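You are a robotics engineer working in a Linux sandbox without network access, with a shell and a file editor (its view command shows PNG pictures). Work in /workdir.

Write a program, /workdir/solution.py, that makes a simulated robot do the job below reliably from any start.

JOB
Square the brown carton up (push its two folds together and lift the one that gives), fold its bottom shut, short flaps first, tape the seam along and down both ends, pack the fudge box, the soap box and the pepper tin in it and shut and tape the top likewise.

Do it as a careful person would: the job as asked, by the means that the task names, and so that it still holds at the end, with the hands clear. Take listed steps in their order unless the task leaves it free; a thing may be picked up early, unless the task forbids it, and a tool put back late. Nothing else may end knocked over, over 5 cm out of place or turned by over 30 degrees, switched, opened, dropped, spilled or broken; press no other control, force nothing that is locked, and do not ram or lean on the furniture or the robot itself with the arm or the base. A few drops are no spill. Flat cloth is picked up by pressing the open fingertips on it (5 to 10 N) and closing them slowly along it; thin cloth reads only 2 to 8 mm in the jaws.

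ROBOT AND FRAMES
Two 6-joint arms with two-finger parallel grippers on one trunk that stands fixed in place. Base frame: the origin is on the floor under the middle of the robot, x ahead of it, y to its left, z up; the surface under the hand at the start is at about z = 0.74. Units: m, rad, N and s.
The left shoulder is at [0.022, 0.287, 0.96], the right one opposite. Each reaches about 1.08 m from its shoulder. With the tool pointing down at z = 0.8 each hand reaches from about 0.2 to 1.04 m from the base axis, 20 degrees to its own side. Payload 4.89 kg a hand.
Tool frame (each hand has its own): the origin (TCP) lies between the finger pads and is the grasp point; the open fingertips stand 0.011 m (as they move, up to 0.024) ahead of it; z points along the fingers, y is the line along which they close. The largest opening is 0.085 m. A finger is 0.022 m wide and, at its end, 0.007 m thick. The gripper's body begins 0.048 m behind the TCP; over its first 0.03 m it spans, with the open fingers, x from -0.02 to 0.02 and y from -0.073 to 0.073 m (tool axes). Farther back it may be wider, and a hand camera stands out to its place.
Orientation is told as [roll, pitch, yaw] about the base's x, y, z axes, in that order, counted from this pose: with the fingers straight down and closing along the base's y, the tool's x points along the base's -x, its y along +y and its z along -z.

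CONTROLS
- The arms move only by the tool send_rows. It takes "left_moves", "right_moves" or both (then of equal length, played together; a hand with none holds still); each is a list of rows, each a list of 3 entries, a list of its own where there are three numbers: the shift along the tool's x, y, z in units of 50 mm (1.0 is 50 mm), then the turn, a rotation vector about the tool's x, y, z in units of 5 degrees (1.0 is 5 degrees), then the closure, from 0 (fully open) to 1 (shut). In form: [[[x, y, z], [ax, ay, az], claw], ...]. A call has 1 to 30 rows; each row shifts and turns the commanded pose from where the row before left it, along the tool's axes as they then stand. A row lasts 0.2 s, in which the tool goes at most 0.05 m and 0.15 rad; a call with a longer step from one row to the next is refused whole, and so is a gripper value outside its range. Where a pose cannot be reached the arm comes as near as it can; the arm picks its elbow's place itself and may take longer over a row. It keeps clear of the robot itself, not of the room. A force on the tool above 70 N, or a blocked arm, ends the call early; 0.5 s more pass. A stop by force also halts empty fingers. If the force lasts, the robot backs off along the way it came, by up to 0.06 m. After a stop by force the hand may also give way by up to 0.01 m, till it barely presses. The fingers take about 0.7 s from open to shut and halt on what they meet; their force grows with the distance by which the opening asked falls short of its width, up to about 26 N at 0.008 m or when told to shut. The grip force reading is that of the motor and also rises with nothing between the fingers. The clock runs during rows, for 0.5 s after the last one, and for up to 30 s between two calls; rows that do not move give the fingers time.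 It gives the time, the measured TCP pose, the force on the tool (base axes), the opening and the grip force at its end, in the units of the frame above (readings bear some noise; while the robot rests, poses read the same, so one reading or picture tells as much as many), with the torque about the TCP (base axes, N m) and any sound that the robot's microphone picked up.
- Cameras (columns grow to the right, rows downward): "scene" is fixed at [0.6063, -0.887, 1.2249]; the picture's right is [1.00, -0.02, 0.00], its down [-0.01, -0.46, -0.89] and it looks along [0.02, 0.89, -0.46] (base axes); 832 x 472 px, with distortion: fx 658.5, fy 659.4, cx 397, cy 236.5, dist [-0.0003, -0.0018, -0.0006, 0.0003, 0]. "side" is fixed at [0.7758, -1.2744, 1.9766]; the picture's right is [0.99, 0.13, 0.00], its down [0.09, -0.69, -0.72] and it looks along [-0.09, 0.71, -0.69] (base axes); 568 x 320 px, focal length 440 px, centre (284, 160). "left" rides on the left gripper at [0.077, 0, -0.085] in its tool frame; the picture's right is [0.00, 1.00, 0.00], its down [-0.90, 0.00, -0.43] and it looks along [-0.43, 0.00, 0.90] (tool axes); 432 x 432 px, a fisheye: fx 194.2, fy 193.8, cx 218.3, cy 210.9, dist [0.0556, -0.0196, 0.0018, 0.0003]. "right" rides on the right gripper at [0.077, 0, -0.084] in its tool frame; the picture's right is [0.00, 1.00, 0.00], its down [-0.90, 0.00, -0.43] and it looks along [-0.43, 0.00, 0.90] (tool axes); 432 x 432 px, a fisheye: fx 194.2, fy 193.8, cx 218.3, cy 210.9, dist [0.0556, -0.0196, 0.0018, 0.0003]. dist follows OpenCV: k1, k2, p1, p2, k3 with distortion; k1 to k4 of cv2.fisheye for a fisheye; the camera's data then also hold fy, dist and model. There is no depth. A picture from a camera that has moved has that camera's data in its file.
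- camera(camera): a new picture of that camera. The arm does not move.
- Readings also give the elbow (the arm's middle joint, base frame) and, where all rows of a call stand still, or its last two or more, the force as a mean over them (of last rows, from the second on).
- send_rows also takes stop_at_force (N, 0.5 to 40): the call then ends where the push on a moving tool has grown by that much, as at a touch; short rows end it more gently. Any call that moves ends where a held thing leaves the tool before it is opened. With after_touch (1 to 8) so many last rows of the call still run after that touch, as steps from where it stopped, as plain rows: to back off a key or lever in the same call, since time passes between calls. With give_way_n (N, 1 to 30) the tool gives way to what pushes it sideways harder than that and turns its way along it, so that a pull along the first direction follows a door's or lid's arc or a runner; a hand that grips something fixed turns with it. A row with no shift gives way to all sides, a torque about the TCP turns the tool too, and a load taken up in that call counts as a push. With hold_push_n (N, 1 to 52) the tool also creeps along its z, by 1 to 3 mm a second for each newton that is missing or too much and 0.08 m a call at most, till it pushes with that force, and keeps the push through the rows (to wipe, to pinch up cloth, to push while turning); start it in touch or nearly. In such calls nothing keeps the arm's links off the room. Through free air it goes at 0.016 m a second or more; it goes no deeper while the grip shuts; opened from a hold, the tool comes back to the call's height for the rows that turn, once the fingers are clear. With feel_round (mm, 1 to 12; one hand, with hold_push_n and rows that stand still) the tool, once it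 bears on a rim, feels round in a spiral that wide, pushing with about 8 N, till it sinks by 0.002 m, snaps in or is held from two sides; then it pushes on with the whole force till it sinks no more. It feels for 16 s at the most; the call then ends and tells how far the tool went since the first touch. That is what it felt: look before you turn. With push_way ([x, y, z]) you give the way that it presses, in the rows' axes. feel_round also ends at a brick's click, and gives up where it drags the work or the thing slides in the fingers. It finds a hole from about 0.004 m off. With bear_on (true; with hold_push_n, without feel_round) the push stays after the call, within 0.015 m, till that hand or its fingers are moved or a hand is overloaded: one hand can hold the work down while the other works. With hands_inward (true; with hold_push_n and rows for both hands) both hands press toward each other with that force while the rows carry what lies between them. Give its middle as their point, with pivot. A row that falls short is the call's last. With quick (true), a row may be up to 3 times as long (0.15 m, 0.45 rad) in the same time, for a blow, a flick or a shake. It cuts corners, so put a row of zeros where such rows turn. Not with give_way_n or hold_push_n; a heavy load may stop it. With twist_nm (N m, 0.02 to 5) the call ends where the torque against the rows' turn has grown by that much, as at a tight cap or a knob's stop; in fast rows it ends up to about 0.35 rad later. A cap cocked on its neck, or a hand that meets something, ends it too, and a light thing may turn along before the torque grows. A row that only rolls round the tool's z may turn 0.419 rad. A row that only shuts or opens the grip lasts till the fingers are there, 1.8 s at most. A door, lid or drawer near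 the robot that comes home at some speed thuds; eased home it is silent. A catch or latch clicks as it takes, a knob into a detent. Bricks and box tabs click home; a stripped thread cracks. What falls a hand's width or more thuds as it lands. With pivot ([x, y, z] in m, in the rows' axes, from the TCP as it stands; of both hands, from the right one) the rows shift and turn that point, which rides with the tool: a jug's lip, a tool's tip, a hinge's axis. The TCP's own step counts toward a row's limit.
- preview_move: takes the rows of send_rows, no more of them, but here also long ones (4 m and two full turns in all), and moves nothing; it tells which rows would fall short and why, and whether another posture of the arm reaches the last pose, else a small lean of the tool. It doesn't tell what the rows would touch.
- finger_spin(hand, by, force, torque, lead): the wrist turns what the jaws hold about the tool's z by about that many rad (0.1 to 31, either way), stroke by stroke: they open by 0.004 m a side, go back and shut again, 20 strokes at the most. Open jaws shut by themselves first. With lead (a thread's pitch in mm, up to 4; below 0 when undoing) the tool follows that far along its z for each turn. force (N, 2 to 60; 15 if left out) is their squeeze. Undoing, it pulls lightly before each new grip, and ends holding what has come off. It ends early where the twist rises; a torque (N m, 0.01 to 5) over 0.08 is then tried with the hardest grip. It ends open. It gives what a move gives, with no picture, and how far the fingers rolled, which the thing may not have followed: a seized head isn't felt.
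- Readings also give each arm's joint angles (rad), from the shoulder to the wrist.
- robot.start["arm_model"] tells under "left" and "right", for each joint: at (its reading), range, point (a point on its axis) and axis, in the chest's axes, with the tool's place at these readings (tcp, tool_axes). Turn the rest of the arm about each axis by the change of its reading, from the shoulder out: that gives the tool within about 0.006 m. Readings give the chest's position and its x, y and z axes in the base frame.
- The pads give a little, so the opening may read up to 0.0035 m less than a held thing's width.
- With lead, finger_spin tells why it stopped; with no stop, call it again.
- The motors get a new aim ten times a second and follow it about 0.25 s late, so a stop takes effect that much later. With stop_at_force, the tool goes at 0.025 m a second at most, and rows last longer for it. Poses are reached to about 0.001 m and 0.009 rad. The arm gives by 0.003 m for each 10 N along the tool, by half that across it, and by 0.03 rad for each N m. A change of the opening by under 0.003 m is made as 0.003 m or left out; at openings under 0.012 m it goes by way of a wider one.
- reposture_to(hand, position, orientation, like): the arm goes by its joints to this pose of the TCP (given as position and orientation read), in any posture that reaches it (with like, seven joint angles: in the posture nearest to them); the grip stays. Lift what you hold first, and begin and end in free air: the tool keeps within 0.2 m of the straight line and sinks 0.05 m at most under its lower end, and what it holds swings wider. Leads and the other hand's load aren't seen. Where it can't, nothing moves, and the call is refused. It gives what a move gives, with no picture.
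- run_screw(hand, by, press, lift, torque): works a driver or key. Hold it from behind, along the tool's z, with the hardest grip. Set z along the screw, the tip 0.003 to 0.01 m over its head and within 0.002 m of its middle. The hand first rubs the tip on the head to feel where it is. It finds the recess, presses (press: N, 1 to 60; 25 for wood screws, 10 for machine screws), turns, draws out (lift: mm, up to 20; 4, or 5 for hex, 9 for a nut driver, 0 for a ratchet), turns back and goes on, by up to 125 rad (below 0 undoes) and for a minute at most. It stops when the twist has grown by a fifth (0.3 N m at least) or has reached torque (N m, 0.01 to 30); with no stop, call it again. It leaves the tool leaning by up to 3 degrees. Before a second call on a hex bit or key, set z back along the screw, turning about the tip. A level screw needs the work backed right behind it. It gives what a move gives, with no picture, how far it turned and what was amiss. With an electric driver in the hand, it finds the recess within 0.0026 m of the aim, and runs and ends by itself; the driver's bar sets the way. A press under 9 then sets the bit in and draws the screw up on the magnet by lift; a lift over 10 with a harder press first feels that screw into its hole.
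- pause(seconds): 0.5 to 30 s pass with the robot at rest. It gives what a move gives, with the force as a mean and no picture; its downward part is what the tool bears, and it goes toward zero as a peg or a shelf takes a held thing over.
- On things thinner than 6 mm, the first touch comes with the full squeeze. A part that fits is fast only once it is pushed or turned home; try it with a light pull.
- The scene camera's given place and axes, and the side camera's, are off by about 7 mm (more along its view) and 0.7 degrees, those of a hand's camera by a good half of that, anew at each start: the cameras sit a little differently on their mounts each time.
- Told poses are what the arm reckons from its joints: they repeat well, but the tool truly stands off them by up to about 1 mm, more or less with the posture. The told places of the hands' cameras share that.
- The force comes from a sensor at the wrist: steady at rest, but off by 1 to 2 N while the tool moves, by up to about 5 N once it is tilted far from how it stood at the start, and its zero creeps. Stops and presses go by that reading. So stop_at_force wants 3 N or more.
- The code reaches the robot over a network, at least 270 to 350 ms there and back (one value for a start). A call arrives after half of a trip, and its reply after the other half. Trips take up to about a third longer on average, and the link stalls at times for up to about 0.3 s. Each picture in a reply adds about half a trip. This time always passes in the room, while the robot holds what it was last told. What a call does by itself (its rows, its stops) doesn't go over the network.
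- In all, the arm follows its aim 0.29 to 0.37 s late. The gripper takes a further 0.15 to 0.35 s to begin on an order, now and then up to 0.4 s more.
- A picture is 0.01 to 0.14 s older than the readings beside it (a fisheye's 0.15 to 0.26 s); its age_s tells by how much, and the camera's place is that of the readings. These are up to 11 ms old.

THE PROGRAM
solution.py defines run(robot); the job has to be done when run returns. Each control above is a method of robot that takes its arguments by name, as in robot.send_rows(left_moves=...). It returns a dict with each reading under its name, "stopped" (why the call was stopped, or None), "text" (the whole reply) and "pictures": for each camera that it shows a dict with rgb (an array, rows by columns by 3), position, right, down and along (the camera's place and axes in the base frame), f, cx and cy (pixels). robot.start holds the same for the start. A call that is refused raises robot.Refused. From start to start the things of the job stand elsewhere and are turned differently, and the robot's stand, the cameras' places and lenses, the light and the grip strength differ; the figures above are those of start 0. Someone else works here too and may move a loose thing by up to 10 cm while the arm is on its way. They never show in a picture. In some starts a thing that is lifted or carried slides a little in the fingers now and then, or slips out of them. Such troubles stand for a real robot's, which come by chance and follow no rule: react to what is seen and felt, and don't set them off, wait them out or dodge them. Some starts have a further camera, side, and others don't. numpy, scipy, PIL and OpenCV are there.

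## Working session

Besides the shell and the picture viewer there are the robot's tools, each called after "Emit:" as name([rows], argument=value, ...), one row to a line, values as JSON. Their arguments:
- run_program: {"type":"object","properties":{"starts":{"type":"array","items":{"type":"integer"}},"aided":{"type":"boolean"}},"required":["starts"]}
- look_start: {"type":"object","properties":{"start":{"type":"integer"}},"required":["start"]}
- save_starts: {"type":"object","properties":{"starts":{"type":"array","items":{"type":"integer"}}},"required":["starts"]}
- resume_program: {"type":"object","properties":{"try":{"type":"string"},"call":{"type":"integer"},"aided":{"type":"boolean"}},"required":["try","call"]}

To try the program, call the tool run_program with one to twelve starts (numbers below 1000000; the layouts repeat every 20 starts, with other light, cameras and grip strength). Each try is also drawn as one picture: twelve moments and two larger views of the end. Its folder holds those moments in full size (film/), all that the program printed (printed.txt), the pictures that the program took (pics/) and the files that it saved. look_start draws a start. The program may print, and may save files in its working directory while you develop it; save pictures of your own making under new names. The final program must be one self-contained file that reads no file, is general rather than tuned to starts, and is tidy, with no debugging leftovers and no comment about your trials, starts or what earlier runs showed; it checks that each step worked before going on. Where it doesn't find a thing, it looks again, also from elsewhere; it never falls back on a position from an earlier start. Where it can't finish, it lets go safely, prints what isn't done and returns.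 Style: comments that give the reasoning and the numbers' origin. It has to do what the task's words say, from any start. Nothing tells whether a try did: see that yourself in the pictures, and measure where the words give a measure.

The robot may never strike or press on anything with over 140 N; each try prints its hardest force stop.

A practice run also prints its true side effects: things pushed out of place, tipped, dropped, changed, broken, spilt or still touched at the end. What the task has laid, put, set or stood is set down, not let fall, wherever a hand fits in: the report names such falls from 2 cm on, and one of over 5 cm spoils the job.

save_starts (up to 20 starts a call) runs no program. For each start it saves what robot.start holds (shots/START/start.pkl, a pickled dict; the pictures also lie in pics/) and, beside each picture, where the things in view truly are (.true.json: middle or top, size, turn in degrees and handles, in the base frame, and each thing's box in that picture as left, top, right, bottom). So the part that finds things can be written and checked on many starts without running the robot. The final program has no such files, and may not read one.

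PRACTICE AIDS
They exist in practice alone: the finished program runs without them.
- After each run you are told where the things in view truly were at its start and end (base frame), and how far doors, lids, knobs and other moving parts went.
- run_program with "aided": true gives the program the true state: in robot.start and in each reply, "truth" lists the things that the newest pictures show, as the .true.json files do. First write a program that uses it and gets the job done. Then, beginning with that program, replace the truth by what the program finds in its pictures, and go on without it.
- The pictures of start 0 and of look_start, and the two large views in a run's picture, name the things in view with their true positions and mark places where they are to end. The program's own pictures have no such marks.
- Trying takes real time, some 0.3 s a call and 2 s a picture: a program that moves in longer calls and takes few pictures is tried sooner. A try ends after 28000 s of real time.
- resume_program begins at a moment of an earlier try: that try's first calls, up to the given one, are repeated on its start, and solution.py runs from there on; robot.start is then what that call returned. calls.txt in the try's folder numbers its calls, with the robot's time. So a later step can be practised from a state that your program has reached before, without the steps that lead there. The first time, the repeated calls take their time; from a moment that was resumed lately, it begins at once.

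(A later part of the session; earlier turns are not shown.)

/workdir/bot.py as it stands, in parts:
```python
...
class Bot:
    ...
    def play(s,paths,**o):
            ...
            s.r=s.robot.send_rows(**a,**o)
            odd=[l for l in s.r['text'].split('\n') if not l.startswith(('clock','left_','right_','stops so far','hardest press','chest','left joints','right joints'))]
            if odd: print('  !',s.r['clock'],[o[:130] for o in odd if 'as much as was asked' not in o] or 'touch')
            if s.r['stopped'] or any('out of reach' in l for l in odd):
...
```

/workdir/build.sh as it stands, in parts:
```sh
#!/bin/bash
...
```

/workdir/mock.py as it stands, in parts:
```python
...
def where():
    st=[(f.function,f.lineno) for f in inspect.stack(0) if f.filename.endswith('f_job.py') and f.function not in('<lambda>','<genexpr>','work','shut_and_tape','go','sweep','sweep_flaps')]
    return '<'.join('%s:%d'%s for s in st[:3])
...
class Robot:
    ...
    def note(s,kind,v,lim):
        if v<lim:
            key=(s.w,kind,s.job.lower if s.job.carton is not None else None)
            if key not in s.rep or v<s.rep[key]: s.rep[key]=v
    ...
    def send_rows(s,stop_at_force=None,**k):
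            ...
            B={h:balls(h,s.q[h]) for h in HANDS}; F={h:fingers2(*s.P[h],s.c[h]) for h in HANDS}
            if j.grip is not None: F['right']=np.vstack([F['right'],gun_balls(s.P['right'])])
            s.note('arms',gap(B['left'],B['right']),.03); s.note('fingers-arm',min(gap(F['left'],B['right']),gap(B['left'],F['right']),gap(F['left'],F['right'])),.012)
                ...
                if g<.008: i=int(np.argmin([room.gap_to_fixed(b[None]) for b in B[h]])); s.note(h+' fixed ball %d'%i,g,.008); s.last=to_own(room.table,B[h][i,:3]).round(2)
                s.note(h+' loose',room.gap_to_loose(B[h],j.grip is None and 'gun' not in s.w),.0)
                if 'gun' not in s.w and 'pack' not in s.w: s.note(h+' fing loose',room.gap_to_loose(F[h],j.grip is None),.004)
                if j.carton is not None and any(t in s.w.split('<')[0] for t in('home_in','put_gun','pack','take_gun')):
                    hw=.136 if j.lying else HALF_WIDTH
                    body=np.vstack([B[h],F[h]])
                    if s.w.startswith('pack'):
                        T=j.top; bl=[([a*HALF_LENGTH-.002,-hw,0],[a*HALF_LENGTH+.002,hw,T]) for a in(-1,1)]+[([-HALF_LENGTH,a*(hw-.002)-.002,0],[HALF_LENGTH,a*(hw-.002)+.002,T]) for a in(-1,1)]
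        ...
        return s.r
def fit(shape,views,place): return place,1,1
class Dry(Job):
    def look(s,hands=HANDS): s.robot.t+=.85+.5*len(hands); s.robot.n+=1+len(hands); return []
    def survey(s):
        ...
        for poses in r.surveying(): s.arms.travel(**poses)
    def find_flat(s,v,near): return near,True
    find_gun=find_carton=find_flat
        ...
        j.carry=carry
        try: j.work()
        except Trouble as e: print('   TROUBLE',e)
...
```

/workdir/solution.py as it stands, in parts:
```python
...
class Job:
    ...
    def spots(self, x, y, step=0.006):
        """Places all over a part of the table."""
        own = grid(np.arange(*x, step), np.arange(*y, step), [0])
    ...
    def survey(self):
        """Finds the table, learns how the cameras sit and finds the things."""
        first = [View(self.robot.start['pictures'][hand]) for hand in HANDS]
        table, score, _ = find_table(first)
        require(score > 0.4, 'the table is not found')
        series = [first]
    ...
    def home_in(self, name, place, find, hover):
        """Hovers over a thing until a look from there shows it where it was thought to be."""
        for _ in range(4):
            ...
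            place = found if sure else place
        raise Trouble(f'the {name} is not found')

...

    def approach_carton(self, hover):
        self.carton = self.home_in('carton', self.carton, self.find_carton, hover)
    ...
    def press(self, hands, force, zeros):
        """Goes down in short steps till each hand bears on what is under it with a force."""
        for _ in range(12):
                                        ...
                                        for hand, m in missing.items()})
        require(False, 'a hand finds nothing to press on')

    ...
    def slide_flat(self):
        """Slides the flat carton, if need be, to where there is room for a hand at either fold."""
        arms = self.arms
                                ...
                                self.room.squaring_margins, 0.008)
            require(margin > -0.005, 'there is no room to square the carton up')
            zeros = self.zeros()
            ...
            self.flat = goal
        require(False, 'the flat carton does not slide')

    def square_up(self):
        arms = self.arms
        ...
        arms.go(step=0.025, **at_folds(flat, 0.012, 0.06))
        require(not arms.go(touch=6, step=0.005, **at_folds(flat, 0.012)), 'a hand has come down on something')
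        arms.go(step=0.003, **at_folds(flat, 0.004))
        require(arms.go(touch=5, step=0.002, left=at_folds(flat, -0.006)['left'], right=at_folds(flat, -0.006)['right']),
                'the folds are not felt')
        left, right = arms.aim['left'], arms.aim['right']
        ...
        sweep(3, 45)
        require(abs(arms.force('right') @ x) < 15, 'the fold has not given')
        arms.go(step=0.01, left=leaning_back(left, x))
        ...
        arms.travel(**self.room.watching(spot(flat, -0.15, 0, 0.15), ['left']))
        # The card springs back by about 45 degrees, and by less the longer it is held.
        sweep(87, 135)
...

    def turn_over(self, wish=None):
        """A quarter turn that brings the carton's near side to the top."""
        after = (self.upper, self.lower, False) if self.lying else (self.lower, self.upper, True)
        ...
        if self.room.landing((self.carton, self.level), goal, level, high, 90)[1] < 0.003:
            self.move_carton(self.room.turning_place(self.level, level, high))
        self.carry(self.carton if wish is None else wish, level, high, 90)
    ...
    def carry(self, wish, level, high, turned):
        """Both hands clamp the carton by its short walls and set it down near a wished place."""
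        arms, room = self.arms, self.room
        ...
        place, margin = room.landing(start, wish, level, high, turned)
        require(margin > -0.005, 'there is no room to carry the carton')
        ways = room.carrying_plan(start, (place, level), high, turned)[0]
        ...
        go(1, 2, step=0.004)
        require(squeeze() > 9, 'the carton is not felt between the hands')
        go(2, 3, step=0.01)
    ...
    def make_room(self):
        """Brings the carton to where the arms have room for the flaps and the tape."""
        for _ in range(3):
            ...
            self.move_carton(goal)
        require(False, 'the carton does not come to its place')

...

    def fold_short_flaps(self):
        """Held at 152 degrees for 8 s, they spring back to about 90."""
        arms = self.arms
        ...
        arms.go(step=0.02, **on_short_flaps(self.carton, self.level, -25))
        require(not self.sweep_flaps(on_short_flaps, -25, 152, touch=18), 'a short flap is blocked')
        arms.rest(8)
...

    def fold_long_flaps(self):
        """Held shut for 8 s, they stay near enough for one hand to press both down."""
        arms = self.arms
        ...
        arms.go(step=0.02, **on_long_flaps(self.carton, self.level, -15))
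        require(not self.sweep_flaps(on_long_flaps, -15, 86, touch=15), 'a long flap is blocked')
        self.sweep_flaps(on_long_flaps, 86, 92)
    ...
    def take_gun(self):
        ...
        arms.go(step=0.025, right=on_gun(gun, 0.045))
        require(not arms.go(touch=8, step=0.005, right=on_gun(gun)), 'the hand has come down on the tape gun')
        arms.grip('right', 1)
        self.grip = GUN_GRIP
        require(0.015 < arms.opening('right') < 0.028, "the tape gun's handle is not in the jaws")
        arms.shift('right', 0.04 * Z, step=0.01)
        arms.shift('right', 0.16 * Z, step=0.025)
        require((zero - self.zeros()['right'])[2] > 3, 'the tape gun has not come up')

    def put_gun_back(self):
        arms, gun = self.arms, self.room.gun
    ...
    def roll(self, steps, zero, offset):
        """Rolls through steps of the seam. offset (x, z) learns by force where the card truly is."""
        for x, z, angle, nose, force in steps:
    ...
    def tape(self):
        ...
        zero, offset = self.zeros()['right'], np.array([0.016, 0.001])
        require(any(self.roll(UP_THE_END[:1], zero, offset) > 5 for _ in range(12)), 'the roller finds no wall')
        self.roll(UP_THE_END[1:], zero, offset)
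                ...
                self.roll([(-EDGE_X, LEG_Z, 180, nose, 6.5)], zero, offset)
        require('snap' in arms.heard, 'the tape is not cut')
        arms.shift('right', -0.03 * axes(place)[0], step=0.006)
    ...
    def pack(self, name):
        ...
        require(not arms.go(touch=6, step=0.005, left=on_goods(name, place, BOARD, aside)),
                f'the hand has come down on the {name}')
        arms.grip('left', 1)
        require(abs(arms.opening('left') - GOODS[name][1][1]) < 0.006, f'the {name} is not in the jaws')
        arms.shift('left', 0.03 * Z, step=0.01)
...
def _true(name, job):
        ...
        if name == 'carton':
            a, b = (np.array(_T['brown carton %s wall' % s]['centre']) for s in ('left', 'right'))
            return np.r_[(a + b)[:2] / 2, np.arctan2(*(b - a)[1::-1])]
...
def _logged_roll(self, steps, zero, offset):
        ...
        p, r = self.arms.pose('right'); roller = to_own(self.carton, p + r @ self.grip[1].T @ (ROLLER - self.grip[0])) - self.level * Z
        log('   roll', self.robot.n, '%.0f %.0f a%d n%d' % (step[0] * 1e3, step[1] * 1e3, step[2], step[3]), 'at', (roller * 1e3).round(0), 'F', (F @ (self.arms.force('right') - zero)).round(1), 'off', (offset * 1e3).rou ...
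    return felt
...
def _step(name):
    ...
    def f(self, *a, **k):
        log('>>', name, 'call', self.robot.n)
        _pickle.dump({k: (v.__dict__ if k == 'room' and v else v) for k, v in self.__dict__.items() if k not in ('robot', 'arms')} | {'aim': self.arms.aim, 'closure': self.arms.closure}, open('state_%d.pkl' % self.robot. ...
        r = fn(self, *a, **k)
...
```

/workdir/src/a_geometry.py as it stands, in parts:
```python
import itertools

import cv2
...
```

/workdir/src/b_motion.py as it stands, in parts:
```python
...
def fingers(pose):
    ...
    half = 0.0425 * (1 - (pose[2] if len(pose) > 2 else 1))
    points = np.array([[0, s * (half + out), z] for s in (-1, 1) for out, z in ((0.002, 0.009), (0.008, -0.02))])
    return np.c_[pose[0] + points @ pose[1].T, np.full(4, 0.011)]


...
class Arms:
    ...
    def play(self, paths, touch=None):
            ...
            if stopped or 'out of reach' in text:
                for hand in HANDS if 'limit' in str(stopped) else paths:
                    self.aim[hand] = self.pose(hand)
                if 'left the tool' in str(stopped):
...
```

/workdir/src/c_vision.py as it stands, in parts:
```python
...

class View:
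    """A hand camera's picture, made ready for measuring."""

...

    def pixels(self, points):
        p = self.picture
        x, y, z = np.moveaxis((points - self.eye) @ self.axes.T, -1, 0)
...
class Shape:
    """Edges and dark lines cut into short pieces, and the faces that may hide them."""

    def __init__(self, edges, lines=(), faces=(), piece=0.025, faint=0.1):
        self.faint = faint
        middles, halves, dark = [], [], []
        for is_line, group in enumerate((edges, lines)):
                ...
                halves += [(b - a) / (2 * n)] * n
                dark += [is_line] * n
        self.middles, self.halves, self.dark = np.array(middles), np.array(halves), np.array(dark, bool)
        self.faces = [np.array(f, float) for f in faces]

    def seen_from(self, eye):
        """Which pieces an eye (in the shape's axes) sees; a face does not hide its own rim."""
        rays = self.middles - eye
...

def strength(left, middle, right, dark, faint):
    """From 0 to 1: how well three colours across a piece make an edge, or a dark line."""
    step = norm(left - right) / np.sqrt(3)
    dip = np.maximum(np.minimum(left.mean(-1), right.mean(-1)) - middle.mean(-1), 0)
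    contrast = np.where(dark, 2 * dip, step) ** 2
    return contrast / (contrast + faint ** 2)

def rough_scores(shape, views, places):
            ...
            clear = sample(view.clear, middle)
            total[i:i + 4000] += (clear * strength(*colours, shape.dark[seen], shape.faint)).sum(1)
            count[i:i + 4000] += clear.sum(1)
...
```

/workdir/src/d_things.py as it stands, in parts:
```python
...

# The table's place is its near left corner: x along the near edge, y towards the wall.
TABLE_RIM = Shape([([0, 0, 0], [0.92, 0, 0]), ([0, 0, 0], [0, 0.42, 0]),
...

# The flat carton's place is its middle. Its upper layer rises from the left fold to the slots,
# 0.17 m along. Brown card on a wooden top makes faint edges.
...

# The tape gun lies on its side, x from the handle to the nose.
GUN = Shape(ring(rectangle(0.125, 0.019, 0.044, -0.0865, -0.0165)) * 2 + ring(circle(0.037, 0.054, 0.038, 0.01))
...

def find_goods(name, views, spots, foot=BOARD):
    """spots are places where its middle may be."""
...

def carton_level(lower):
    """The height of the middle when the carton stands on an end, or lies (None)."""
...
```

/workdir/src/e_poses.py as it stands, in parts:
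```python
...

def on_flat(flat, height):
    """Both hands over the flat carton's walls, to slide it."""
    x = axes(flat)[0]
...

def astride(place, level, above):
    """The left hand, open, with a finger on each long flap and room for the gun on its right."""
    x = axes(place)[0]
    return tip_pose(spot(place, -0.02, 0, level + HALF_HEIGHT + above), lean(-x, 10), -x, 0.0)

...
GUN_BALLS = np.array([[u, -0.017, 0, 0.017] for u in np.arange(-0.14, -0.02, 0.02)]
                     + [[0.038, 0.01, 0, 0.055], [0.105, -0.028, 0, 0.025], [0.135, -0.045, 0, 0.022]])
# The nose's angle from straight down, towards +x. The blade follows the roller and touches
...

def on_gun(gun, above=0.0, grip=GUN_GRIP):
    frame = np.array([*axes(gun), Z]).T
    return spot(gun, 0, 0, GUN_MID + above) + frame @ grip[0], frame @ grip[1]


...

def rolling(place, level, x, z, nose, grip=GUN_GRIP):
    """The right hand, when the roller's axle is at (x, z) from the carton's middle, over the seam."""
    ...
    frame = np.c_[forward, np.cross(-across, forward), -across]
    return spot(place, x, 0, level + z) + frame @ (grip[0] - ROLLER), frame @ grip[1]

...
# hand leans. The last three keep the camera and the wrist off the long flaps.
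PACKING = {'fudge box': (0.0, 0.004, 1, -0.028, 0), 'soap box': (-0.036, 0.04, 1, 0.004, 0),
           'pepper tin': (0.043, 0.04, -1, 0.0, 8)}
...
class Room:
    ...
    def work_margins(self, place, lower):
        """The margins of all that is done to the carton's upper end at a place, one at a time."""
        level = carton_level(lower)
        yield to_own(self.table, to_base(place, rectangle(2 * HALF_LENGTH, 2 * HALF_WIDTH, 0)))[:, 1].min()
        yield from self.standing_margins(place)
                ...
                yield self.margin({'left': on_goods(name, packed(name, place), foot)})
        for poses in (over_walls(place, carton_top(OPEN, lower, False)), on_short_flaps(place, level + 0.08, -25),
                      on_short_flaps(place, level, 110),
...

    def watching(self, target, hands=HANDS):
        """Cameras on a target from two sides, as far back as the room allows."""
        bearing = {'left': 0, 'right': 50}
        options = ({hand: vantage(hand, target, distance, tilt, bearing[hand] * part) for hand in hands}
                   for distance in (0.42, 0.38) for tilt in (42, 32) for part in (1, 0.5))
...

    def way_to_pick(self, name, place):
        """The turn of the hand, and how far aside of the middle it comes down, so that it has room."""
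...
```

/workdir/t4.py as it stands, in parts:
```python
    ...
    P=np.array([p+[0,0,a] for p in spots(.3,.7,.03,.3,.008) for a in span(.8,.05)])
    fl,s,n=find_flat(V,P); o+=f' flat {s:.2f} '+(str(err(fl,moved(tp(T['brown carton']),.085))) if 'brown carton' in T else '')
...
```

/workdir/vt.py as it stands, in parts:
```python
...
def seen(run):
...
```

```bash
cd /workdir && cp -r src src_023 && python3 - <<'E'
def sub(p,a,b,n=1):
    s=open(p).read(); assert s.count(a)>=1,(p,a); assert n==0 or s.count(a)==n,(p,a,s.count(a)); open(p,'w').write(s.replace(a,b))
A,B,C,D,E,F=['src/'+f for f in('a_geometry.py','b_motion.py','c_vision.py','d_things.py','e_poses.py','f_job.py')]
sub(A,'import itertools\n','import copy\nimport itertools\n')
sub(B,'''    points = np.array([[0, s * (half + out), z] for s in (-1, 1) for out, z in ((0.002, 0.009), (0.008, -0.02))])
    return np.c_[pose[0] + points @ pose[1].T, np.full(4, 0.011)]
''','''    parts = np.array([[0, s * (half + out), z, radius] for s in (-1, 1) for out, z, radius
                      in ((0.002, 0.009, 0.011), (0.008, -0.015, 0.011), (0.012, -0.035, 0.018))])
    return np.c_[pose[0] + parts[:, :3] @ pose[1].T, parts[:, 3]]
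''')
sub(B,'''                for hand in HANDS if 'limit' in str(stopped) else paths:
''','''                # A stop makes the measured pose the commanded one, in both arms.
                for hand in HANDS if stopped else paths:
''')
sub(C,'''class View:
''','''PADS = np.array([Z, EX, EY])    # from the tool's axes to ones in which the finger pads lie level


class View:
''')
sub(C,'''    def pixels(self, points):
''','''    def in_hand(self, pose):
        """The same picture in the pads' axes, where a slip in the fingers is a place like any other."""
        view = copy.copy(self)
        view.eye = PADS @ pose[1].T @ (self.eye - pose[0]) + TABLE * Z
        view.axes = self.axes @ pose[1] @ PADS.T
        return view

    def pixels(self, points):
''')
sub(C,'''    def seen_from(self, eye):
''','''    def in_hand(self, grip):
        """The shape in the pads' axes; grip is the tool's pose in the shape's own."""
        shape, frame = copy.copy(self), grip[1] @ PADS.T
        shape.middles, shape.halves = (self.middles - grip[0]) @ frame, self.halves @ frame
        shape.faces = [(face - grip[0]) @ frame for face in self.faces]
        return shape

    def seen_from(self, eye):
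''')
sub(E,'''def on_gun(gun, above=0.0, grip=GUN_GRIP):
    frame = np.array([*axes(gun), Z]).T
    return spot(gun, 0, 0, GUN_MID + above) + frame @ grip[0], frame @ grip[1]
''','''def on_gun(gun, above=0.0):
    frame = np.array([*axes(gun), Z]).T
    return spot(gun, 0, 0, GUN_MID + above) + frame @ GUN_GRIP[0], frame @ GUN_GRIP[1]
''')
sub(E,'def rolling(place, level, x, z, nose, grip=GUN_GRIP):','def rolling(place, level, x, z, nose):')
sub(E,'frame @ (grip[0] - ROLLER), frame @ grip[1]','frame @ (GUN_GRIP[0] - ROLLER), frame @ GUN_GRIP[1]')
sub(E,'[0.038, 0.01, 0, 0.055]','[0.038, 0.01, 0, 0.058]')
sub(E,'''def on_flat(flat, height):
''','''def allowing(pose, slip):
    """The pose that puts a thing, slid along the tool's z and x and turned about its y, where pose would."""
    rotation = pose[1] @ turn(-slip[2] * EY)
    return pose[0] - rotation @ [slip[1], 0, slip[0]], rotation


def on_flat(flat, height):
''')
sub(E,'''    def watching(self, target, hands=HANDS):
        """Cameras on a target from two sides, as far back as the room allows."""
        bearing = {'left': 0, 'right': 50}
''','''    def watching(self, target, hands=HANDS, aside=50):
        """Cameras on a target from two sides, as far back as the room allows."""
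        bearing = {'left': 0, 'right': aside}
''')
E
python3 - <<'E'
from vt import *
R=seen('023_start13')
# in-hand test on the fudge
r=dict(R[18]); r['files']=['/workdir/runs/023_start13/pics/285_left.png']; v=views(r)[0]
told=np.array([v.picture[k] for k in ('right','down','along')]); 
S,T,V=start(13); a=S['pictures']['left']; t0=np.array([a[k] for k in('right','down','along')]); R0=np.diag([-1.,1,-1]); M=t0@R0; off=R0.T@(np.array(a['position'])-S['left_position'])
Rr=told.T@M; pose=(np.array(v.picture['position'])-Rr@off,Rr)
name='fudge box'; g=on_goods(name,np.zeros(3),-TABLE); sh=goods_shape(name,0).in_hand(g); w=v.in_hand(pose)
t=time.time(); p,s,n=search(sh,[w],around(np.zeros(3),.016,.25,.002,.03),tries=4); print(p*[1e3,1e3,57],s,n,time.time()-t)
print(fit(sh,[w],np.zeros(3)))
P=around(np.zeros(3),.016,.25,.002,.03); P=P[norm((P-p)*[1,1,.05])>.005]; print(search(sh,[w],P,tries=6))
# skew test
for i in (2,3):
  V=views(R[i]); print([ '%d:%.3f'%(k,fit(carton_shape(OPEN,OPEN,True,k),V,R[i]['found'])[1]) for k in range(-10,11,2)])
# state discrimination
for i in (4,6,8,11,13,15,17):
  V=views(R[i]); r=R[i]
  st=[(u,l,ly) for u,l,ly in [(OPEN,OPEN,True),(OPEN,OPEN,False),(SHORTS_IN,OPEN,False),(AJAR,OPEN,False),(SHUT,OPEN,False),(OPEN,SHUT,True),(SHUT,OPEN,True),(OPEN,SHUT,False)]]
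  print(i,[('*' if s==(r['upper'],r['lower'],r['lying']) else '')+'%.2f'%search(carton_shape(*s),V,around(r['found'],.11,.25,.008,.06))[1] for s in st])
E
```

```text
[ 8.793 -3.012 -7.427] 0.6216209011796365 20 0.12095332145690918
(array([0.002, 0.   , 0.025]), np.float64(0.6155925367382008), 20)
(array([ 0.004, -0.005,  0.109]), np.float64(0.6132327516333281), 22)
['-10:0.317', '-8:0.356', '-6:0.480', '-4:0.530', '-2:0.584', '0:0.653', '2:0.679', '4:0.628', '6:0.523', '8:0.457', '10:0.395']
['-10:0.233', '-8:0.265', '-6:0.328', '-4:0.313', '-2:0.415', '0:0.582', '2:0.657', '4:0.496', '6:0.385', '8:0.334', '10:0.303']
4 ['0.34', '*0.68', '0.60', '0.38', '0.49', '0.43', '0.44', '0.42']
6 ['0.41', '0.54', '*0.63', '0.48', '0.58', '0.46', '0.45', '0.47']
8 ['0.35', '0.34', '0.37', '*0.62', '0.64', '0.45', '0.46', '0.43']
11 ['0.33', '0.37', '0.37', '0.46', '*0.67', '0.39', '0.39', '0.43']
13 ['0.35', '0.37', '0.40', '0.48', '*0.67', '0.41', '0.42', '0.40']
15 ['0.54', '0.28', '0.30', '0.34', '0.48', '*0.67', '0.63', '0.29']
17 ['0.37', '0.37', '0.37', '0.47', '0.67', '0.43', '0.43', '*0.61']
```

```bash
cd /workdir && cat >> vt.py <<'E'
_S=pickle.load(open('/workdir/shots/13/start.pkl','rb'))
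def pose_of(v):
    """tool pose from a hand picture's told camera"""
    h='left'; a=_S['pictures'][h]; R0=np.diag([-1.,1,-1]); M=np.array([a[k] for k in('right','down','along')])@R0; off=R0.T@(np.array(a['position'])-_S[h+'_position'])
    Rr=np.array([v.picture[k] for k in ('right','down','along')]).T@M
    return np.array(v.picture['position'])-Rr@off,Rr
E
python3 - <<'E'
from vt import *
R=seen('023_start13')
r=dict(R[18]); r['files']=['/workdir/runs/023_start13/pics/285_left.png']; v=views(r)[0]; pose=pose_of(v)
p=np.r_[(pose[0]+pose[1][:,0]*.028)[:2],np.arctan2(pose[1][1,0],pose[1][0,0])]
ims=[flatview(v,p,pose[0][2]+.006-TABLE,(-.07,.07),(-.04,.04),.00025,(-.06,.06),(-.0275,.0275))]
ims.append(flatview(views(R[20])[0],R[20]['found'],.043,(-.07,.07),(-.04,.04),.00025,(-.0425,.0425),(-.027,.027)))
ims.append(flatview(views(R[18])[0],R[18]['found'],.045,(-.07,.07),(-.04,.04),.00025,(-.06,.06),(-.0275,.0275)))
ims.append(flatview(views(R[20])[0],np.array([.541,.258,R[20]['found'][2]]),.048,(-.07,.07),(-.04,.04),.00025,(-.0275,.0275),(-.0275,.0275)))
sheet(ims,2)
E
```

```text
(no output)
```

View /workdir/v/a.png

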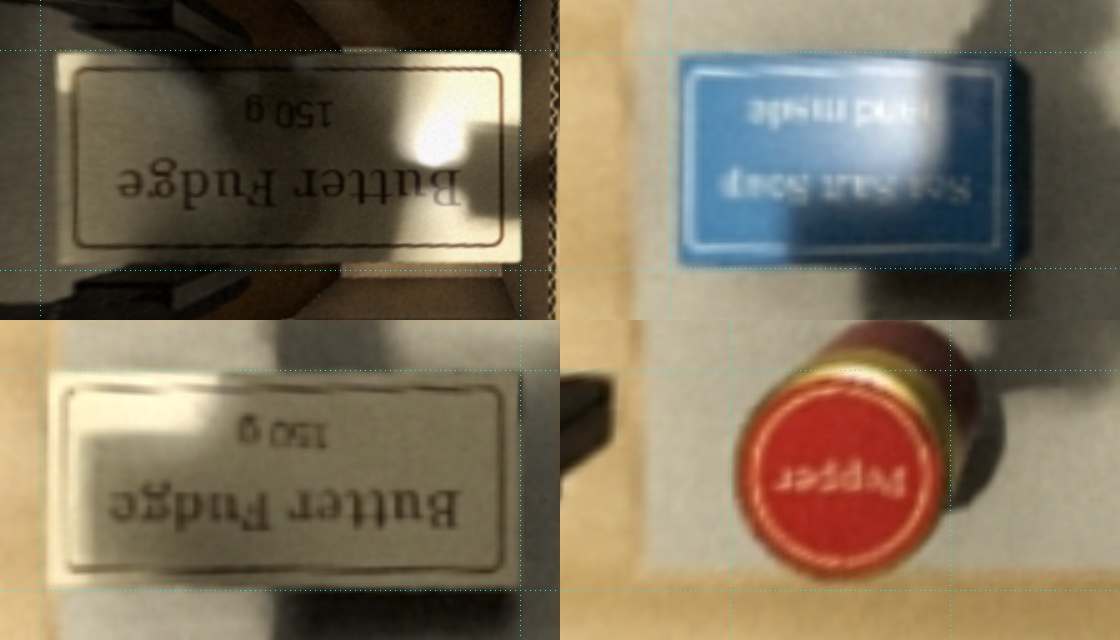

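```bash
cd /workdir && python3 - <<'E'
def sub(p,a,b,n=1):
    s=open(p).read(); assert s.count(a)>=1,(p,a); assert n==0 or s.count(a)==n,(p,a,s.count(a)); open(p,'w').write(s.replace(a,b))
A,B,C,D,E,F=['src/'+f for f in('a_geometry.py','b_motion.py','c_vision.py','d_things.py','e_poses.py','f_job.py')]
sub(C,'''def strength(left, middle, right, dark, faint):
    """From 0 to 1: how well three colours across a piece make an edge, or a dark line."""
    step = norm(left - right) / np.sqrt(3)
    dip = np.maximum(np.minimum(left.mean(-1), right.mean(-1)) - middle.mean(-1), 0)
    contrast = np.where(dark, 2 * dip, step) ** 2
''','''def strength(left, middle, right, is_line, faint):
    """From 0 to 1: how well three colours across a piece make an edge, or a dark or light line."""
    step = norm(left - right) / np.sqrt(3)
    a, b = (left - middle).mean(-1), (right - middle).mean(-1)
    contrast = np.where(is_line, 2 * np.minimum(abs(a), abs(b)) * (a * b > 0), step) ** 2
''')
s=open(C).read()
s=s.replace('Edges and dark lines','Edges and lines').replace('middles, halves, dark = [], [], []','middles, halves, kinds = [], [], []').replace('dark += [is_line] * n','kinds += [is_line] * n')
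s=s.replace('self.middles, self.halves, self.dark = np.array(middles), np.array(halves), np.array(dark, bool)','self.middles, self.halves, self.is_line = np.array(middles), np.array(halves), np.array(kinds, bool)')
s=s.replace('shape.dark','shape.is_line')
s=s.replace('''    dark = shape.is_line[seen][:, None, None]
    before, after = np.where(dark, colour[:, :-16], colour[:, 3:-13]), np.where(dark, colour[:, 16:], colour[:, 13:-3])
    score = strength(before, colour[:, 8:-8], after, dark[..., 0], shape.faint)
''','''    # The colours are compared 2 pixels to either side of a line, 1.25 of an edge.
    line = shape.is_line[seen][:, None, None]
    before, after = np.where(line, colour[:, :-16], colour[:, 3:-13]), np.where(line, colour[:, 16:], colour[:, 13:-3])
    score = strength(before, colour[:, 8:-8], after, line[..., 0], shape.faint)
''')
open(C,'w').write(s)
sub(D,'''def find_goods(name''','''def lid_shape(name):
    """From close by: the top and the line that is printed 4 mm inside its rim."""
    length, width, height = GOODS[name][1]
    rim, line = (circle(width / 2 - inset, height) if name == 'pepper tin'
                 else rectangle(length - 2 * inset, width - 2 * inset, height) for inset in (0, 0.0043))
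    return Shape(ring(rim), ring(line), piece=0.012)


def find_goods(name''')
E
python3 - <<'E'
from vt import *
import t9
o=[]
for V,t in t9.D:
    p,s,n=fit(FLAT,V,t); P=around(t,.11,.35); P=P[norm((P-t)*[1,1,.15])>.022]; q,s2,_=search(FLAT,V,P,tries=8)
    o.append('%2.0f/%2.0f'%(100*s,100*s2*(norm((q-p)*[1,1,.15])>.01)))
print(*o)
R=seen('023_start13')
r=dict(R[18]); r['files']=['/workdir/runs/023_start13/pics/285_left.png']; v=views(r)[0]; pose=pose_of(v)
name='fudge box'; g=on_goods(name,np.zeros(3),-TABLE); sh=lid_shape(name).in_hand(g); w=v.in_hand(pose)
t=time.time(); p,s,n=search(sh,[w],around(np.zeros(3),.016,.25,.002,.03),tries=4); print(p*[1e3,1e3,57],s,n,time.time()-t)
P=around(np.zeros(3),.016,.25,.002,.03); P=P[norm((P-p)*[1,1,.05])>.005]; print(search(sh,[w],P,tries=6))
E
```

```text
42/34 51/36 44/35 51/39 55/36 55/39 54/38 49/39 53/40 55/38 64/50 55/35 56/36 60/ 0 59/39 43/40 54/41 54/39 63/ 0 46/39 57/ 0 51/33 39/28 52/ 0
[ 2.516 -0.004  1.692] 0.5754354331681094 35 0.15625691413879395
(array([ 0.004,  0.001, -0.059]), np.float64(0.5289181727597934), 37)
```

```bash
cd /workdir && cat > src/f_job.py <<'E'


# ------------------------------------------------------------------- the job

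class Job:
    def __init__(self, robot):
        self.robot, self.arms = robot, Arms(robot)
        self.mounts = dict.fromkeys(HANDS, np.zeros(6))
        self.wood = self.room = self.flat = self.carton = None
        self.state = State(OPEN, OPEN, True)
        self.feet = dict.fromkeys(GOODS, BOARD)     # the height that each of the goods stands at
        self.slips = {}                             # for a hand that holds something: how that has slid
        self.load, self.clamped = None, False       # the goods in the left hand; the carton between both

    # ---- trying again

    def attempt(self, step, *args, hands=HANDS, tries=4):
        """Does a step. When it has not worked, the hands are freed and it begins anew, with a new look."""
        for number in range(1, tries + 1):
            try:
                return step(*args)
            except (Trouble, self.robot.Refused) as trouble:
                print(f'{step.__name__.replace("_", " ")}, try {number}: {trouble}')
                self.free_hands(hands)
                if number == tries:
                    raise

    def free_hands(self, hands):
        """Sets down whatever is held, and leaves the hands high over the table."""
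        arms = self.arms

        def back_out():
            arms.go(step=0.008, **{hand: shifted(arms.aim[hand], -0.03 * arms.aim[hand][1][:, 2]) for hand in hands})

        def rise():
            arms.go(step=0.02, **{hand: shifted(arms.aim[hand], max(0, TABLE + 0.32 - arms.aim[hand][0][2]) * Z)
                                  for hand in hands})

        for part in (self.release_carton, back_out, rise, self.put_gun_back, self.put_goods_back, rise):
            for _ in range(2):
                with contextlib.suppress(Trouble, self.robot.Refused):
                    part()
                    break
        arms.rest()
        arms.aim.update({hand: arms.pose(hand) for hand in hands})

    # ---- looking

    def look(self, hands=HANDS):
        self.arms.rest()        # a picture is up to 0.26 s older than the pose told with it
        return [View(self.robot.camera(camera=hand)['pictures'][hand], self.mounts[hand], self.wood) for hand in hands]

    def spots(self, x, y, step=0.006):
        """Places all over a part of the table."""
        own = grid(np.arange(*x, step), np.arange(*y, step), [0])
        return np.c_[to_base(self.room.table, own)[:, :2], np.full(len(own), self.room.table[2])]

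    def survey(self):
        """Finds the table, learns how the cameras sit and finds the things."""
        first = self.look()
        table, score, _ = find_table(first)
        if score < 0.4:
            # The table lies ahead and to the right.
            self.arms.travel(left=vantage('left', np.array([0.5, 0.0, TABLE]), 0.45, 15),
                             right=vantage('right', np.array([0.6, -0.4, TABLE]), 0.45, 15))
            raise Trouble('the table is not found')
        series = [first]
        for poses in Room(table).surveying():
            self.arms.travel(**poses)
            series.append(self.look())
        for hand, views in zip(HANDS, zip(*series)):
            self.mounts[hand] = calibrate(views)[0]
        views = series[0] + series[-1]
        table = fit(TABLE_RIM, views, table)[0]
        self.wood = wood_tint(views, table)
        for view in sum(series, []):
            view.wood = self.wood
        room = self.room = Room(table, free_depth(views, table))

        def in_any_look(name, find, least):
            for views in series[::-1]:
                place, score, _ = find(views)
                if score > least:
                    return place
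            raise Trouble(f'the {name} is not found')

        places = np.vstack([self.spots((0.3, 0.7), (0.03, 0.32), 0.008) + [0, 0, yaw] for yaw in span(0.8, 0.05)])
        self.flat = in_any_look('flat carton', lambda views: find_flat(views, places), SURE_FLAT)
        spots = self.spots((0.55, 0.95), (0, 0.45))
        room.gun = in_any_look('tape gun', lambda views: find_gun(views, spots), SURE)
        spots = self.spots((0, 0.4), (0, 0.42))
        for name in GOODS:
            room.goods[name] = in_any_look(name, lambda views: find_goods(name, views[:1], spots), SURE)
            spots = spots[norm(spots[:, :2] - room.goods[name][:2]) > 0.055]
        room.board = find_board(series[-1][:1], room.goods)[0]

    def home_in(self, name, place, find, hover):
        """Hovers over a thing until a look from there shows it where it was thought to be."""
        reach = 0.12        # a thing may have been moved by 0.1 m
        for _ in range(5):
            poses = hover(place)
            self.arms.travel(**poses)
            found, sure = find(self.look(list(poses)), place, 0.12)
            if not sure:
                self.arms.travel(**self.room.watching(spot(place, 0, 0, 0.1), list(poses)))
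                found, sure = find(self.look(list(poses)), place, reach)
                reach = 0.3
            elif norm((found - place) * [1, 1, 0.15]) < 0.015:
                return found
            place = found if sure else place
        raise Trouble(f'the {name} is not found')

    def find_flat(self, views, near, reach):
        place, score, _ = fit(FLAT, views, near)
        if score < 0.5:
            place, score, _ = max((place, score, 0), find_flat(views, around(near, reach, 0.35)), key=lambda f: f[1])
        return place, score > SURE_FLAT

    def find_gun(self, views, near, reach):
        place, score, _ = find_gun(views, around(moved(near, 0.038, 0.01), reach, 0, 0.005))
        return np.r_[place[:2], near[2] + wrap(place[2] - near[2])], score > SURE

    def find_carton(self, views, near, reach):
        place, score, _ = find_carton(self.state, views, near, reach)
        return place, score > SURE

    def approach_carton(self, hover):
        self.carton = self.home_in('carton', self.carton, self.find_carton, hover)

    def watch_carton(self, aside=50):
        """Both hands step back and look at the carton."""
        self.arms.travel(**self.room.watching(spot(self.carton, 0, 0, self.state.top - 0.08), aside=aside))
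        return self.look()

    def expect(self, state, complaint):
        """The carton has to look more like a new state than like the one that it was in."""
        old, self.state = self.state, state
        views = self.watch_carton()
        (before, old_score, _), (after, score, _) = (find_carton(s, views, self.carton, 0.12) for s in (old, state))
        if score < old_score:
            self.state, self.carton = old, before
            raise Trouble(complaint)
        require(score > SURE, 'the carton is not found')
        self.carton = after

    def check_slip(self, hand, shape, grip, view=None):
        """Measures how what a hand holds has slid between its pads."""
        view = (view or self.look([hand])[0]).in_hand(self.arms.pose(hand))
        places = around(self.slips[hand], 0.018, 0.27, 0.002, 0.03)
        far = norm((places - self.slips[hand]) * [1, 1, 0.07])
        slip, score, _ = search(shape.in_hand(grip), [view], places, -4 * far, tries=4)
        require(score > SURE, 'what the hand holds is not seen in it')
        self.slips[hand] = slip

    def holding(self, hand, pose):
        return allowing(pose, self.slips[hand])

    # ---- feeling

    def zeros(self):
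        self.arms.rest()
        return {hand: self.arms.force(hand) for hand in HANDS}

    def press(self, hands, force, zeros):
        """Goes down in short steps till each hand bears on what is under it with a force."""
        arms = self.arms
        for _ in range(12):
            missing = {hand: force - (arms.force(hand) - zeros[hand])[2] for hand in hands}
            if max(missing.values()) < 1.5:
                return
            # An arm and the card under it give by about 0.5 mm for a newton.
            arms.go(step=0.003, **{hand: shifted(arms.aim[hand], -Z * np.clip(0.0005 * m, -0.001, 0.003))
                                   for hand, m in missing.items()})
        raise Trouble('a hand finds nothing to press on')

    def lift_off(self, hands):
        """Fingers that leave a surface open a little, or they would be told to have lost it."""
        arms = self.arms
        goals = {hand: shifted(arms.aim[hand], 0.03 * Z) + (max(0, arms.closure[hand] - 0.08),) for hand in hands}
        for _ in range(3):
            with contextlib.suppress(Lost):
                return arms.go(step=0.008, **goals)

    # ---- squaring up

    def slide_flat(self):
        """Slides the flat carton, if need be, to where there is room for a hand at either fold."""
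        arms, room = self.arms, self.room
        for _ in range(4):
            flat = self.flat = self.home_in('flat carton', self.flat, self.find_flat, lambda flat: on_flat(flat, 0.16))
            if min(room.squaring_margins(flat)) > 0:
                return
            goal, margin = best(nearest_first(around(flat, 0.12, 0.5, 0.015, 0.1), flat), room.squaring_margins, 0.008)
            require(margin > -0.005, 'there is no room to square the carton up')
            if norm((goal - flat) * [1, 1, 0.2]) < 0.01:
                return
            zeros = self.zeros()
            arms.go(step=0.025, **on_flat(flat, 0.022))
            self.press(HANDS, 9, zeros)
            lower = {hand: arms.aim[hand][0] - pose[0] for hand, pose in on_flat(flat, 0).items()}
            ways = [on_flat(place, 0) for place in np.linspace(flat, goal, 6)[1:]]
            arms.go(step=0.005, swing=0.03, **{hand: [shifted(way[hand], lower[hand]) for way in ways] for hand in HANDS})
            self.lift_off(HANDS)
            self.flat = goal
        raise Trouble('the flat carton does not slide')

    def sweep_fold(self, touching, x, start, end):
        angles = np.linspace(start, end, abs(end - start) // 3 + 1)[1:]
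        self.arms.play({'right': [raising(touching, x, angle) for angle in angles]})

    def bend_over(self, touching, x, start):
        """The card springs back by about 45 degrees, and by less the longer it is held."""
        self.sweep_fold(touching, x, start, 135)
        self.arms.rest(9)
        self.sweep_fold(touching, x, 135, 96)
        self.arms.shift('right', 0.03 * (x + Z), step=0.005)
        self.arms.shift('right', 0.05 * (x + Z))

    def square_up(self):
        """The hands push the folds together, and the right one lifts its fold, which gives."""
        arms = self.arms
        self.slide_flat()
        flat = self.flat = self.home_in('flat carton', self.flat, self.find_flat, lambda flat: at_folds(flat, 0.012, 0.12))
        x = axes(flat)[0]
        arms.go(step=0.025, **at_folds(flat, 0.012, 0.07))
        require(not arms.go(touch=6, step=0.005, **at_folds(flat, 0.012)), 'a hand has come down on something')
        flat, sure = self.find_flat(self.look(), flat, 0.12)
        arms.go(step=0.003, **at_folds(self.flat, 0.004))
        require(arms.go(touch=5, step=0.002, **at_folds(self.flat, -0.006)), 'the folds are not felt')
        left, right = arms.aim['left'], arms.aim['right']
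        arms.shift('right', -0.026 * x, step=0.003)
        require(arms.force('left') @ x < -10, 'the carton is not between the hands')
        self.sweep_fold(right, x, 3, 45)
        require(abs(arms.force('right') @ x) < 15, 'the fold has not given')
        arms.go(step=0.01, left=leaning_back(left, x))
        self.sweep_fold(right, x, 45, 87)
        arms.shift('left', 0.02 * Z - 0.015 * x, step=0.005)
        arms.shift('left', 0.2 * Z - 0.05 * x)
        arms.travel(**self.room.watching(spot(self.flat, -0.15, 0, 0.15), ['left']))
        self.bend_over(right, x, 87)
        self.carton = moved(self.flat, -SHORT_WALL / 2 - 0.005)
        self.true_up()

    def true_up(self):
        """Measures how far the walls are off square, and bends them over again if they have sprung back."""
        for _ in range(4):
            views = self.watch_carton()
            self.carton, skew, score = find_skew(views, self.carton)
            require(score > SURE, 'the carton has not come up')
            if skew > -4:
                return
            flat = moved(self.carton, SHORT_WALL / 2 - 0.003)
            touching, x = at_folds(flat, 0)['right'], axes(flat)[0]
            start = int(90 + skew - 15)
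            self.arms.travel(right=shifted(raising(touching, x, start), 0.05 * (x + Z)) + (HALF_OPEN,))
            self.arms.go(step=0.015, right=raising(touching, x, start))
            self.bend_over(touching, x, start)
        raise Trouble('the carton does not stay square')

    # ---- turning the carton over

    def turn_over(self, wish=None):
        """A quarter turn that brings the carton's near side to the top."""
        before, after = self.state, self.state.turned()
        high = np.hypot(before.level, after.level) + 0.018      # what swings under the middle clears the table
        goal = self.carton if wish is None else wish
        if self.room.landing((self.carton, before.level), goal, after.level, high, 90)[1] < 0.003:
            self.move_carton(self.room.turning_place(before.level, after.level, high))
        try:
            self.carry(self.carton if wish is None else wish, after, high)
        except Trouble:
            self.free_hands(HANDS)      # the look tells on which side it has come to rest
        self.expect(after, 'the carton has not turned over')

    def move_carton(self, wish):
        self.carry(wish, self.state, self.state.level + 0.02)
        self.expect(self.state, '')

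    def carry(self, wish, state, high):
        """Both hands clamp the carton by its short walls and set it down near a wished place."""
        arms, room, turned = self.arms, self.room, 90 * (state != self.state)
        self.approach_carton(lambda place: over_walls(place, self.state.top))
        start = self.carton, self.state.level
        place, margin = room.landing(start, wish, state.level, high, turned)
        require(margin > -0.005, 'there is no room to carry the carton')
        ways = room.carrying_plan(start, (place, state.level), high, turned)[0]

        def go(first, last, **options):
            return arms.go(**{hand: way[first:last] for hand, way in ways.items()}, **options)

        def squeeze():
            right, left = (arms.force(hand) - zeros[hand] for hand in ('right', 'left'))
            return (right - left) @ unit(arms.aim['right'][0] - arms.aim['left'][0]) / 2

        go(0, 1, step=0.025, swing=0.1)
        zeros = self.zeros()
        go(1, 2, step=0.004)
        require(squeeze() > 9, 'the carton is not felt between the hands')
        self.clamped = True
        go(2, 3, step=0.01)
        go(3, 13, step=0.012, swing=0.07)
        require(squeeze() > 6, 'the carton has left the hands')
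        go(13, 14, step=0.01)
        self.release_carton()
        self.carton = place
        arms.go(step=0.025, swing=0.1, **over_walls(place, state.top))

    def release_carton(self):
        """Lowers a clamped carton till the table takes it, and parts the hands."""
        arms = self.arms
        if self.clamped:
            low = min(arms.aim[hand][0][2] for hand in HANDS) - TABLE - 0.045
            arms.go(touch=4, step=0.003, **{hand: shifted(arms.aim[hand], -low * Z) for hand in HANDS})
            self.clamped = False
            left, right = (arms.aim[hand][0] for hand in HANDS)
            self.carton = np.r_[(left + right)[:2] / 2, np.arctan2(*(right - left)[1::-1])]
            arms.go(step=0.005, **{hand: shifted(arms.aim[hand], 0.03 * s * axes(self.carton)[0])
                                   for hand, s in SIDE.items()})

    def make_room(self):
        """Brings the carton to where the arms have room for the flaps and the tape."""
        for _ in range(3):
            if min(self.room.work_margins(self.carton, self.state.lower)) > 0.003:
                return
            goal = self.room.work_place(self.state.lower)
            if norm((goal - self.carton) * [1, 1, 0.2]) < 0.015:
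                return
            self.move_carton(goal)
        raise Trouble('the carton does not come to its place')

    # ---- the flaps

    def sweep_flaps(self, poses, start, end, **options):
        angles = np.linspace(start, end, abs(end - start) // 6 + 2)[1:]
        ways = [poses(self.carton, self.state.level, angle) for angle in angles]
        return self.arms.play({hand: [way[hand] for way in ways] for hand in HANDS}, **options)

    def fold_short_flaps(self):
        """Held at 152 degrees for 8 s, they spring back to about 90."""
        arms, level = self.arms, self.state.level
        self.approach_carton(lambda place: on_short_flaps(place, level + 0.08, -25))
        arms.go(step=0.02, **on_short_flaps(self.carton, level, -25))
        require(not self.sweep_flaps(on_short_flaps, -25, 152, touch=18), 'a short flap is blocked')
        arms.rest(8)
        self.sweep_flaps(on_short_flaps, 152, 100)
        arms.go(step=0.015, **on_short_flaps(self.carton, level + 0.01, 70))
        arms.go(step=0.025, **on_short_flaps(self.carton, level + 0.13, 60))
        self.expect(self.state._replace(upper=SHORTS_IN), 'the short flaps have not stayed in')

    def fold_long_flaps(self):
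        """Held shut for 8 s, they stay near enough for one hand to press both down."""
        arms, level = self.arms, self.state.level
        self.approach_carton(lambda place: on_long_flaps(place, level + 0.075, -15))
        arms.go(step=0.02, **on_long_flaps(self.carton, level, -15))
        if self.sweep_flaps(on_long_flaps, -15, 86, touch=15):
            # They jam on the edges of a short flap that stands over 10 degrees proud.
            self.free_hands(HANDS)
            self.fold_short_flaps()
            raise Trouble('a long flap is blocked')
        self.sweep_flaps(on_long_flaps, 86, 92)
        arms.rest(8)
        self.sweep_flaps(on_long_flaps, 92, 40)
        arms.go(step=0.025, **on_long_flaps(self.carton, level + 0.09, 20))
        self.expect(self.state._replace(upper=AJAR), 'the long flaps have not stayed in')

    # ---- the tape

    def check_gun(self):
        self.check_slip('right', GUN, (GUN_GRIP[0] + GUN_MID * Z, GUN_GRIP[1]))

    def take_gun(self):
        arms = self.arms
        gun = self.room.gun = self.home_in('tape gun', self.room.gun, self.find_gun,
                                           lambda gun: {'right': on_gun(gun, 0.12) + (0.4,)})
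        zero = self.zeros()['right']
        arms.go(step=0.025, right=on_gun(gun, 0.05))
        require(not arms.go(touch=8, step=0.005, right=on_gun(gun)), 'the hand has come down on the tape gun')
        seen, sure = self.find_gun(self.look(['right']), gun, 0.12)
        require(sure and norm((seen - gun) * [1, 1, 0.06]) < 0.008, 'the tape gun is not between the fingers')
        arms.grip('right', 1)
        self.slips['right'] = np.zeros(3)
        require(0.015 < arms.opening('right') < 0.028, "the tape gun's handle is not in the jaws")
        arms.shift('right', 0.04 * Z, step=0.01)
        arms.shift('right', 0.16 * Z, step=0.025)
        require((zero - self.zeros()['right'])[2] > 3, 'the tape gun has not come up')

    def put_gun_back(self):
        arms, gun = self.arms, self.room and self.room.gun
        if 'right' not in self.slips:
            return
        if arms.opening('right') > 0.012:
            arms.travel(step=0.03, swing=0.08, right=self.holding('right', on_gun(gun, 0.2)))
            arms.go(step=0.025, right=self.holding('right', on_gun(gun, 0.05)))
            with contextlib.suppress(Trouble):
                self.check_gun()
            arms.go(touch=6, step=0.003, right=self.holding('right', on_gun(gun, -0.012)))
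        arms.grip('right', 0.4)
        del self.slips['right']
        arms.shift('right', 0.05 * Z, step=0.015)
        arms.shift('right', 0.1 * Z)

    def gun_at(self, x, z, nose):
        return self.holding('right', rolling(self.carton, self.state.level, x, z, nose))

    def roll(self, steps, zero, offset):
        """Rolls through steps of the seam. offset (x, z) learns by force where the card truly is."""
        for x, z, angle, nose, force in steps:
            normal = np.array([np.cos(rad(angle)), np.sin(rad(angle))])
            axle = np.array([x, z]) + offset + ROUND * normal - force * give(nose) @ normal
            self.arms.go(step=0.005, swing=0.04, right=self.gun_at(*axle, nose))
            felt = (self.arms.force('right') - zero) @ lean(axes(self.carton)[0], 90 - angle)
            # Round an edge it is the next face whose place is in doubt.
            axis = int(0 < angle <= 90)
            missing = 0.7 * (felt - force) * (normal @ give(nose) @ normal) / normal[axis]
            offset[axis] += np.clip(missing, -0.003, 0.003)
        return felt

    def tape(self):
        """The left hand holds the flaps down; the gun rolls up the right end, along and down the left end."""
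        arms, level = self.arms, self.state.level
        self.approach_carton(lambda place: {'left': astride(place, level, 0.12)})
        zeros = self.zeros()
        arms.go(step=0.01, left=astride(self.carton, level, 0.006))
        self.press(['left'], 17, zeros)
        self.attempt(self.take_gun, hands=['right'])
        self.press(['left'], 17, zeros)
        shut = self.state._replace(upper=SHUT)
        place = self.carton = fit(carton_shape(shut), self.look(['left']), self.carton)[0]
        arms.travel(step=0.03, swing=0.08, right=self.gun_at(0.19, 0.06, NOSE_START))
        arms.go(step=0.015, right=self.gun_at(0.17, LEG_Z, NOSE_START))
        self.check_gun()
        zero, offset = arms.force('right'), np.array([0.012, 0.0])
        require(any(self.roll(UP_THE_END[:1], zero, offset) > 5 for _ in range(12)), 'the roller finds no wall')
        self.roll(UP_THE_END[1:], zero, offset)
        # The first 60 mm of tape hold the flaps while the left hand changes sides.
        self.state = shut
        self.lift_off(['left'])
        arms.go(step=0.02, left=out_of_the_way(place, level))
        self.check_gun()
        self.roll(UP_THE_END[-1:] + ALONG_THE_TOP, zero, offset)
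        arms.go(step=0.02, left=beside_tape(place, level, 0.03))
        zeros = self.zeros()
        arms.go(step=0.008, left=beside_tape(place, level, 0.003))
        self.press(['left'], 17, zeros)
        self.check_gun()
        self.roll(ALONG_THE_TOP[-1:] + DOWN_THE_END, zero, offset)
        arms.heard = ''
        for nose in range(NOSE_END - 8, NOSE_CUT - 1, -3):
            if 'snap' not in arms.heard:
                self.roll([(-EDGE_X, LEG_Z, 180, nose, 6.5)], zero, offset)
        require('snap' in arms.heard, 'the tape is not cut')
        arms.shift('right', -0.03 * axes(place)[0], step=0.006)
        self.lift_off(['left'])
        arms.go(step=0.02, left=out_of_the_way(place, level))
        arms.go(step=0.025, swing=0.08, right=[self.gun_at(-0.16, 0.1, NOSE_CUT), self.gun_at(0, 0.1, 0),
                                               self.gun_at(0.19, 0.1, NOSE_START)])
        self.put_gun_back()
        arms.shift('left', 0.06 * Z)
        views = self.watch_carton(aside=90)
        self.carton = find_carton(shut, views, place, 0.12)[0]
        require(min(taped_shares(views, self.carton, level)) > 0.8, 'the tape does not cover the seam and both ends')

    # ---- packing

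    def find_goods(self, name, views, near, reach):
        """Looks on the board, on the table and in the carton, and notes what the thing stands on."""
        spots = around(near, reach, 0, 0.005)
        for other, place in self.room.goods.items():
            if other != name and self.feet[other] == BOARD:
                spots = spots[norm(spots[:, :2] - place[:2]) > 0.05]
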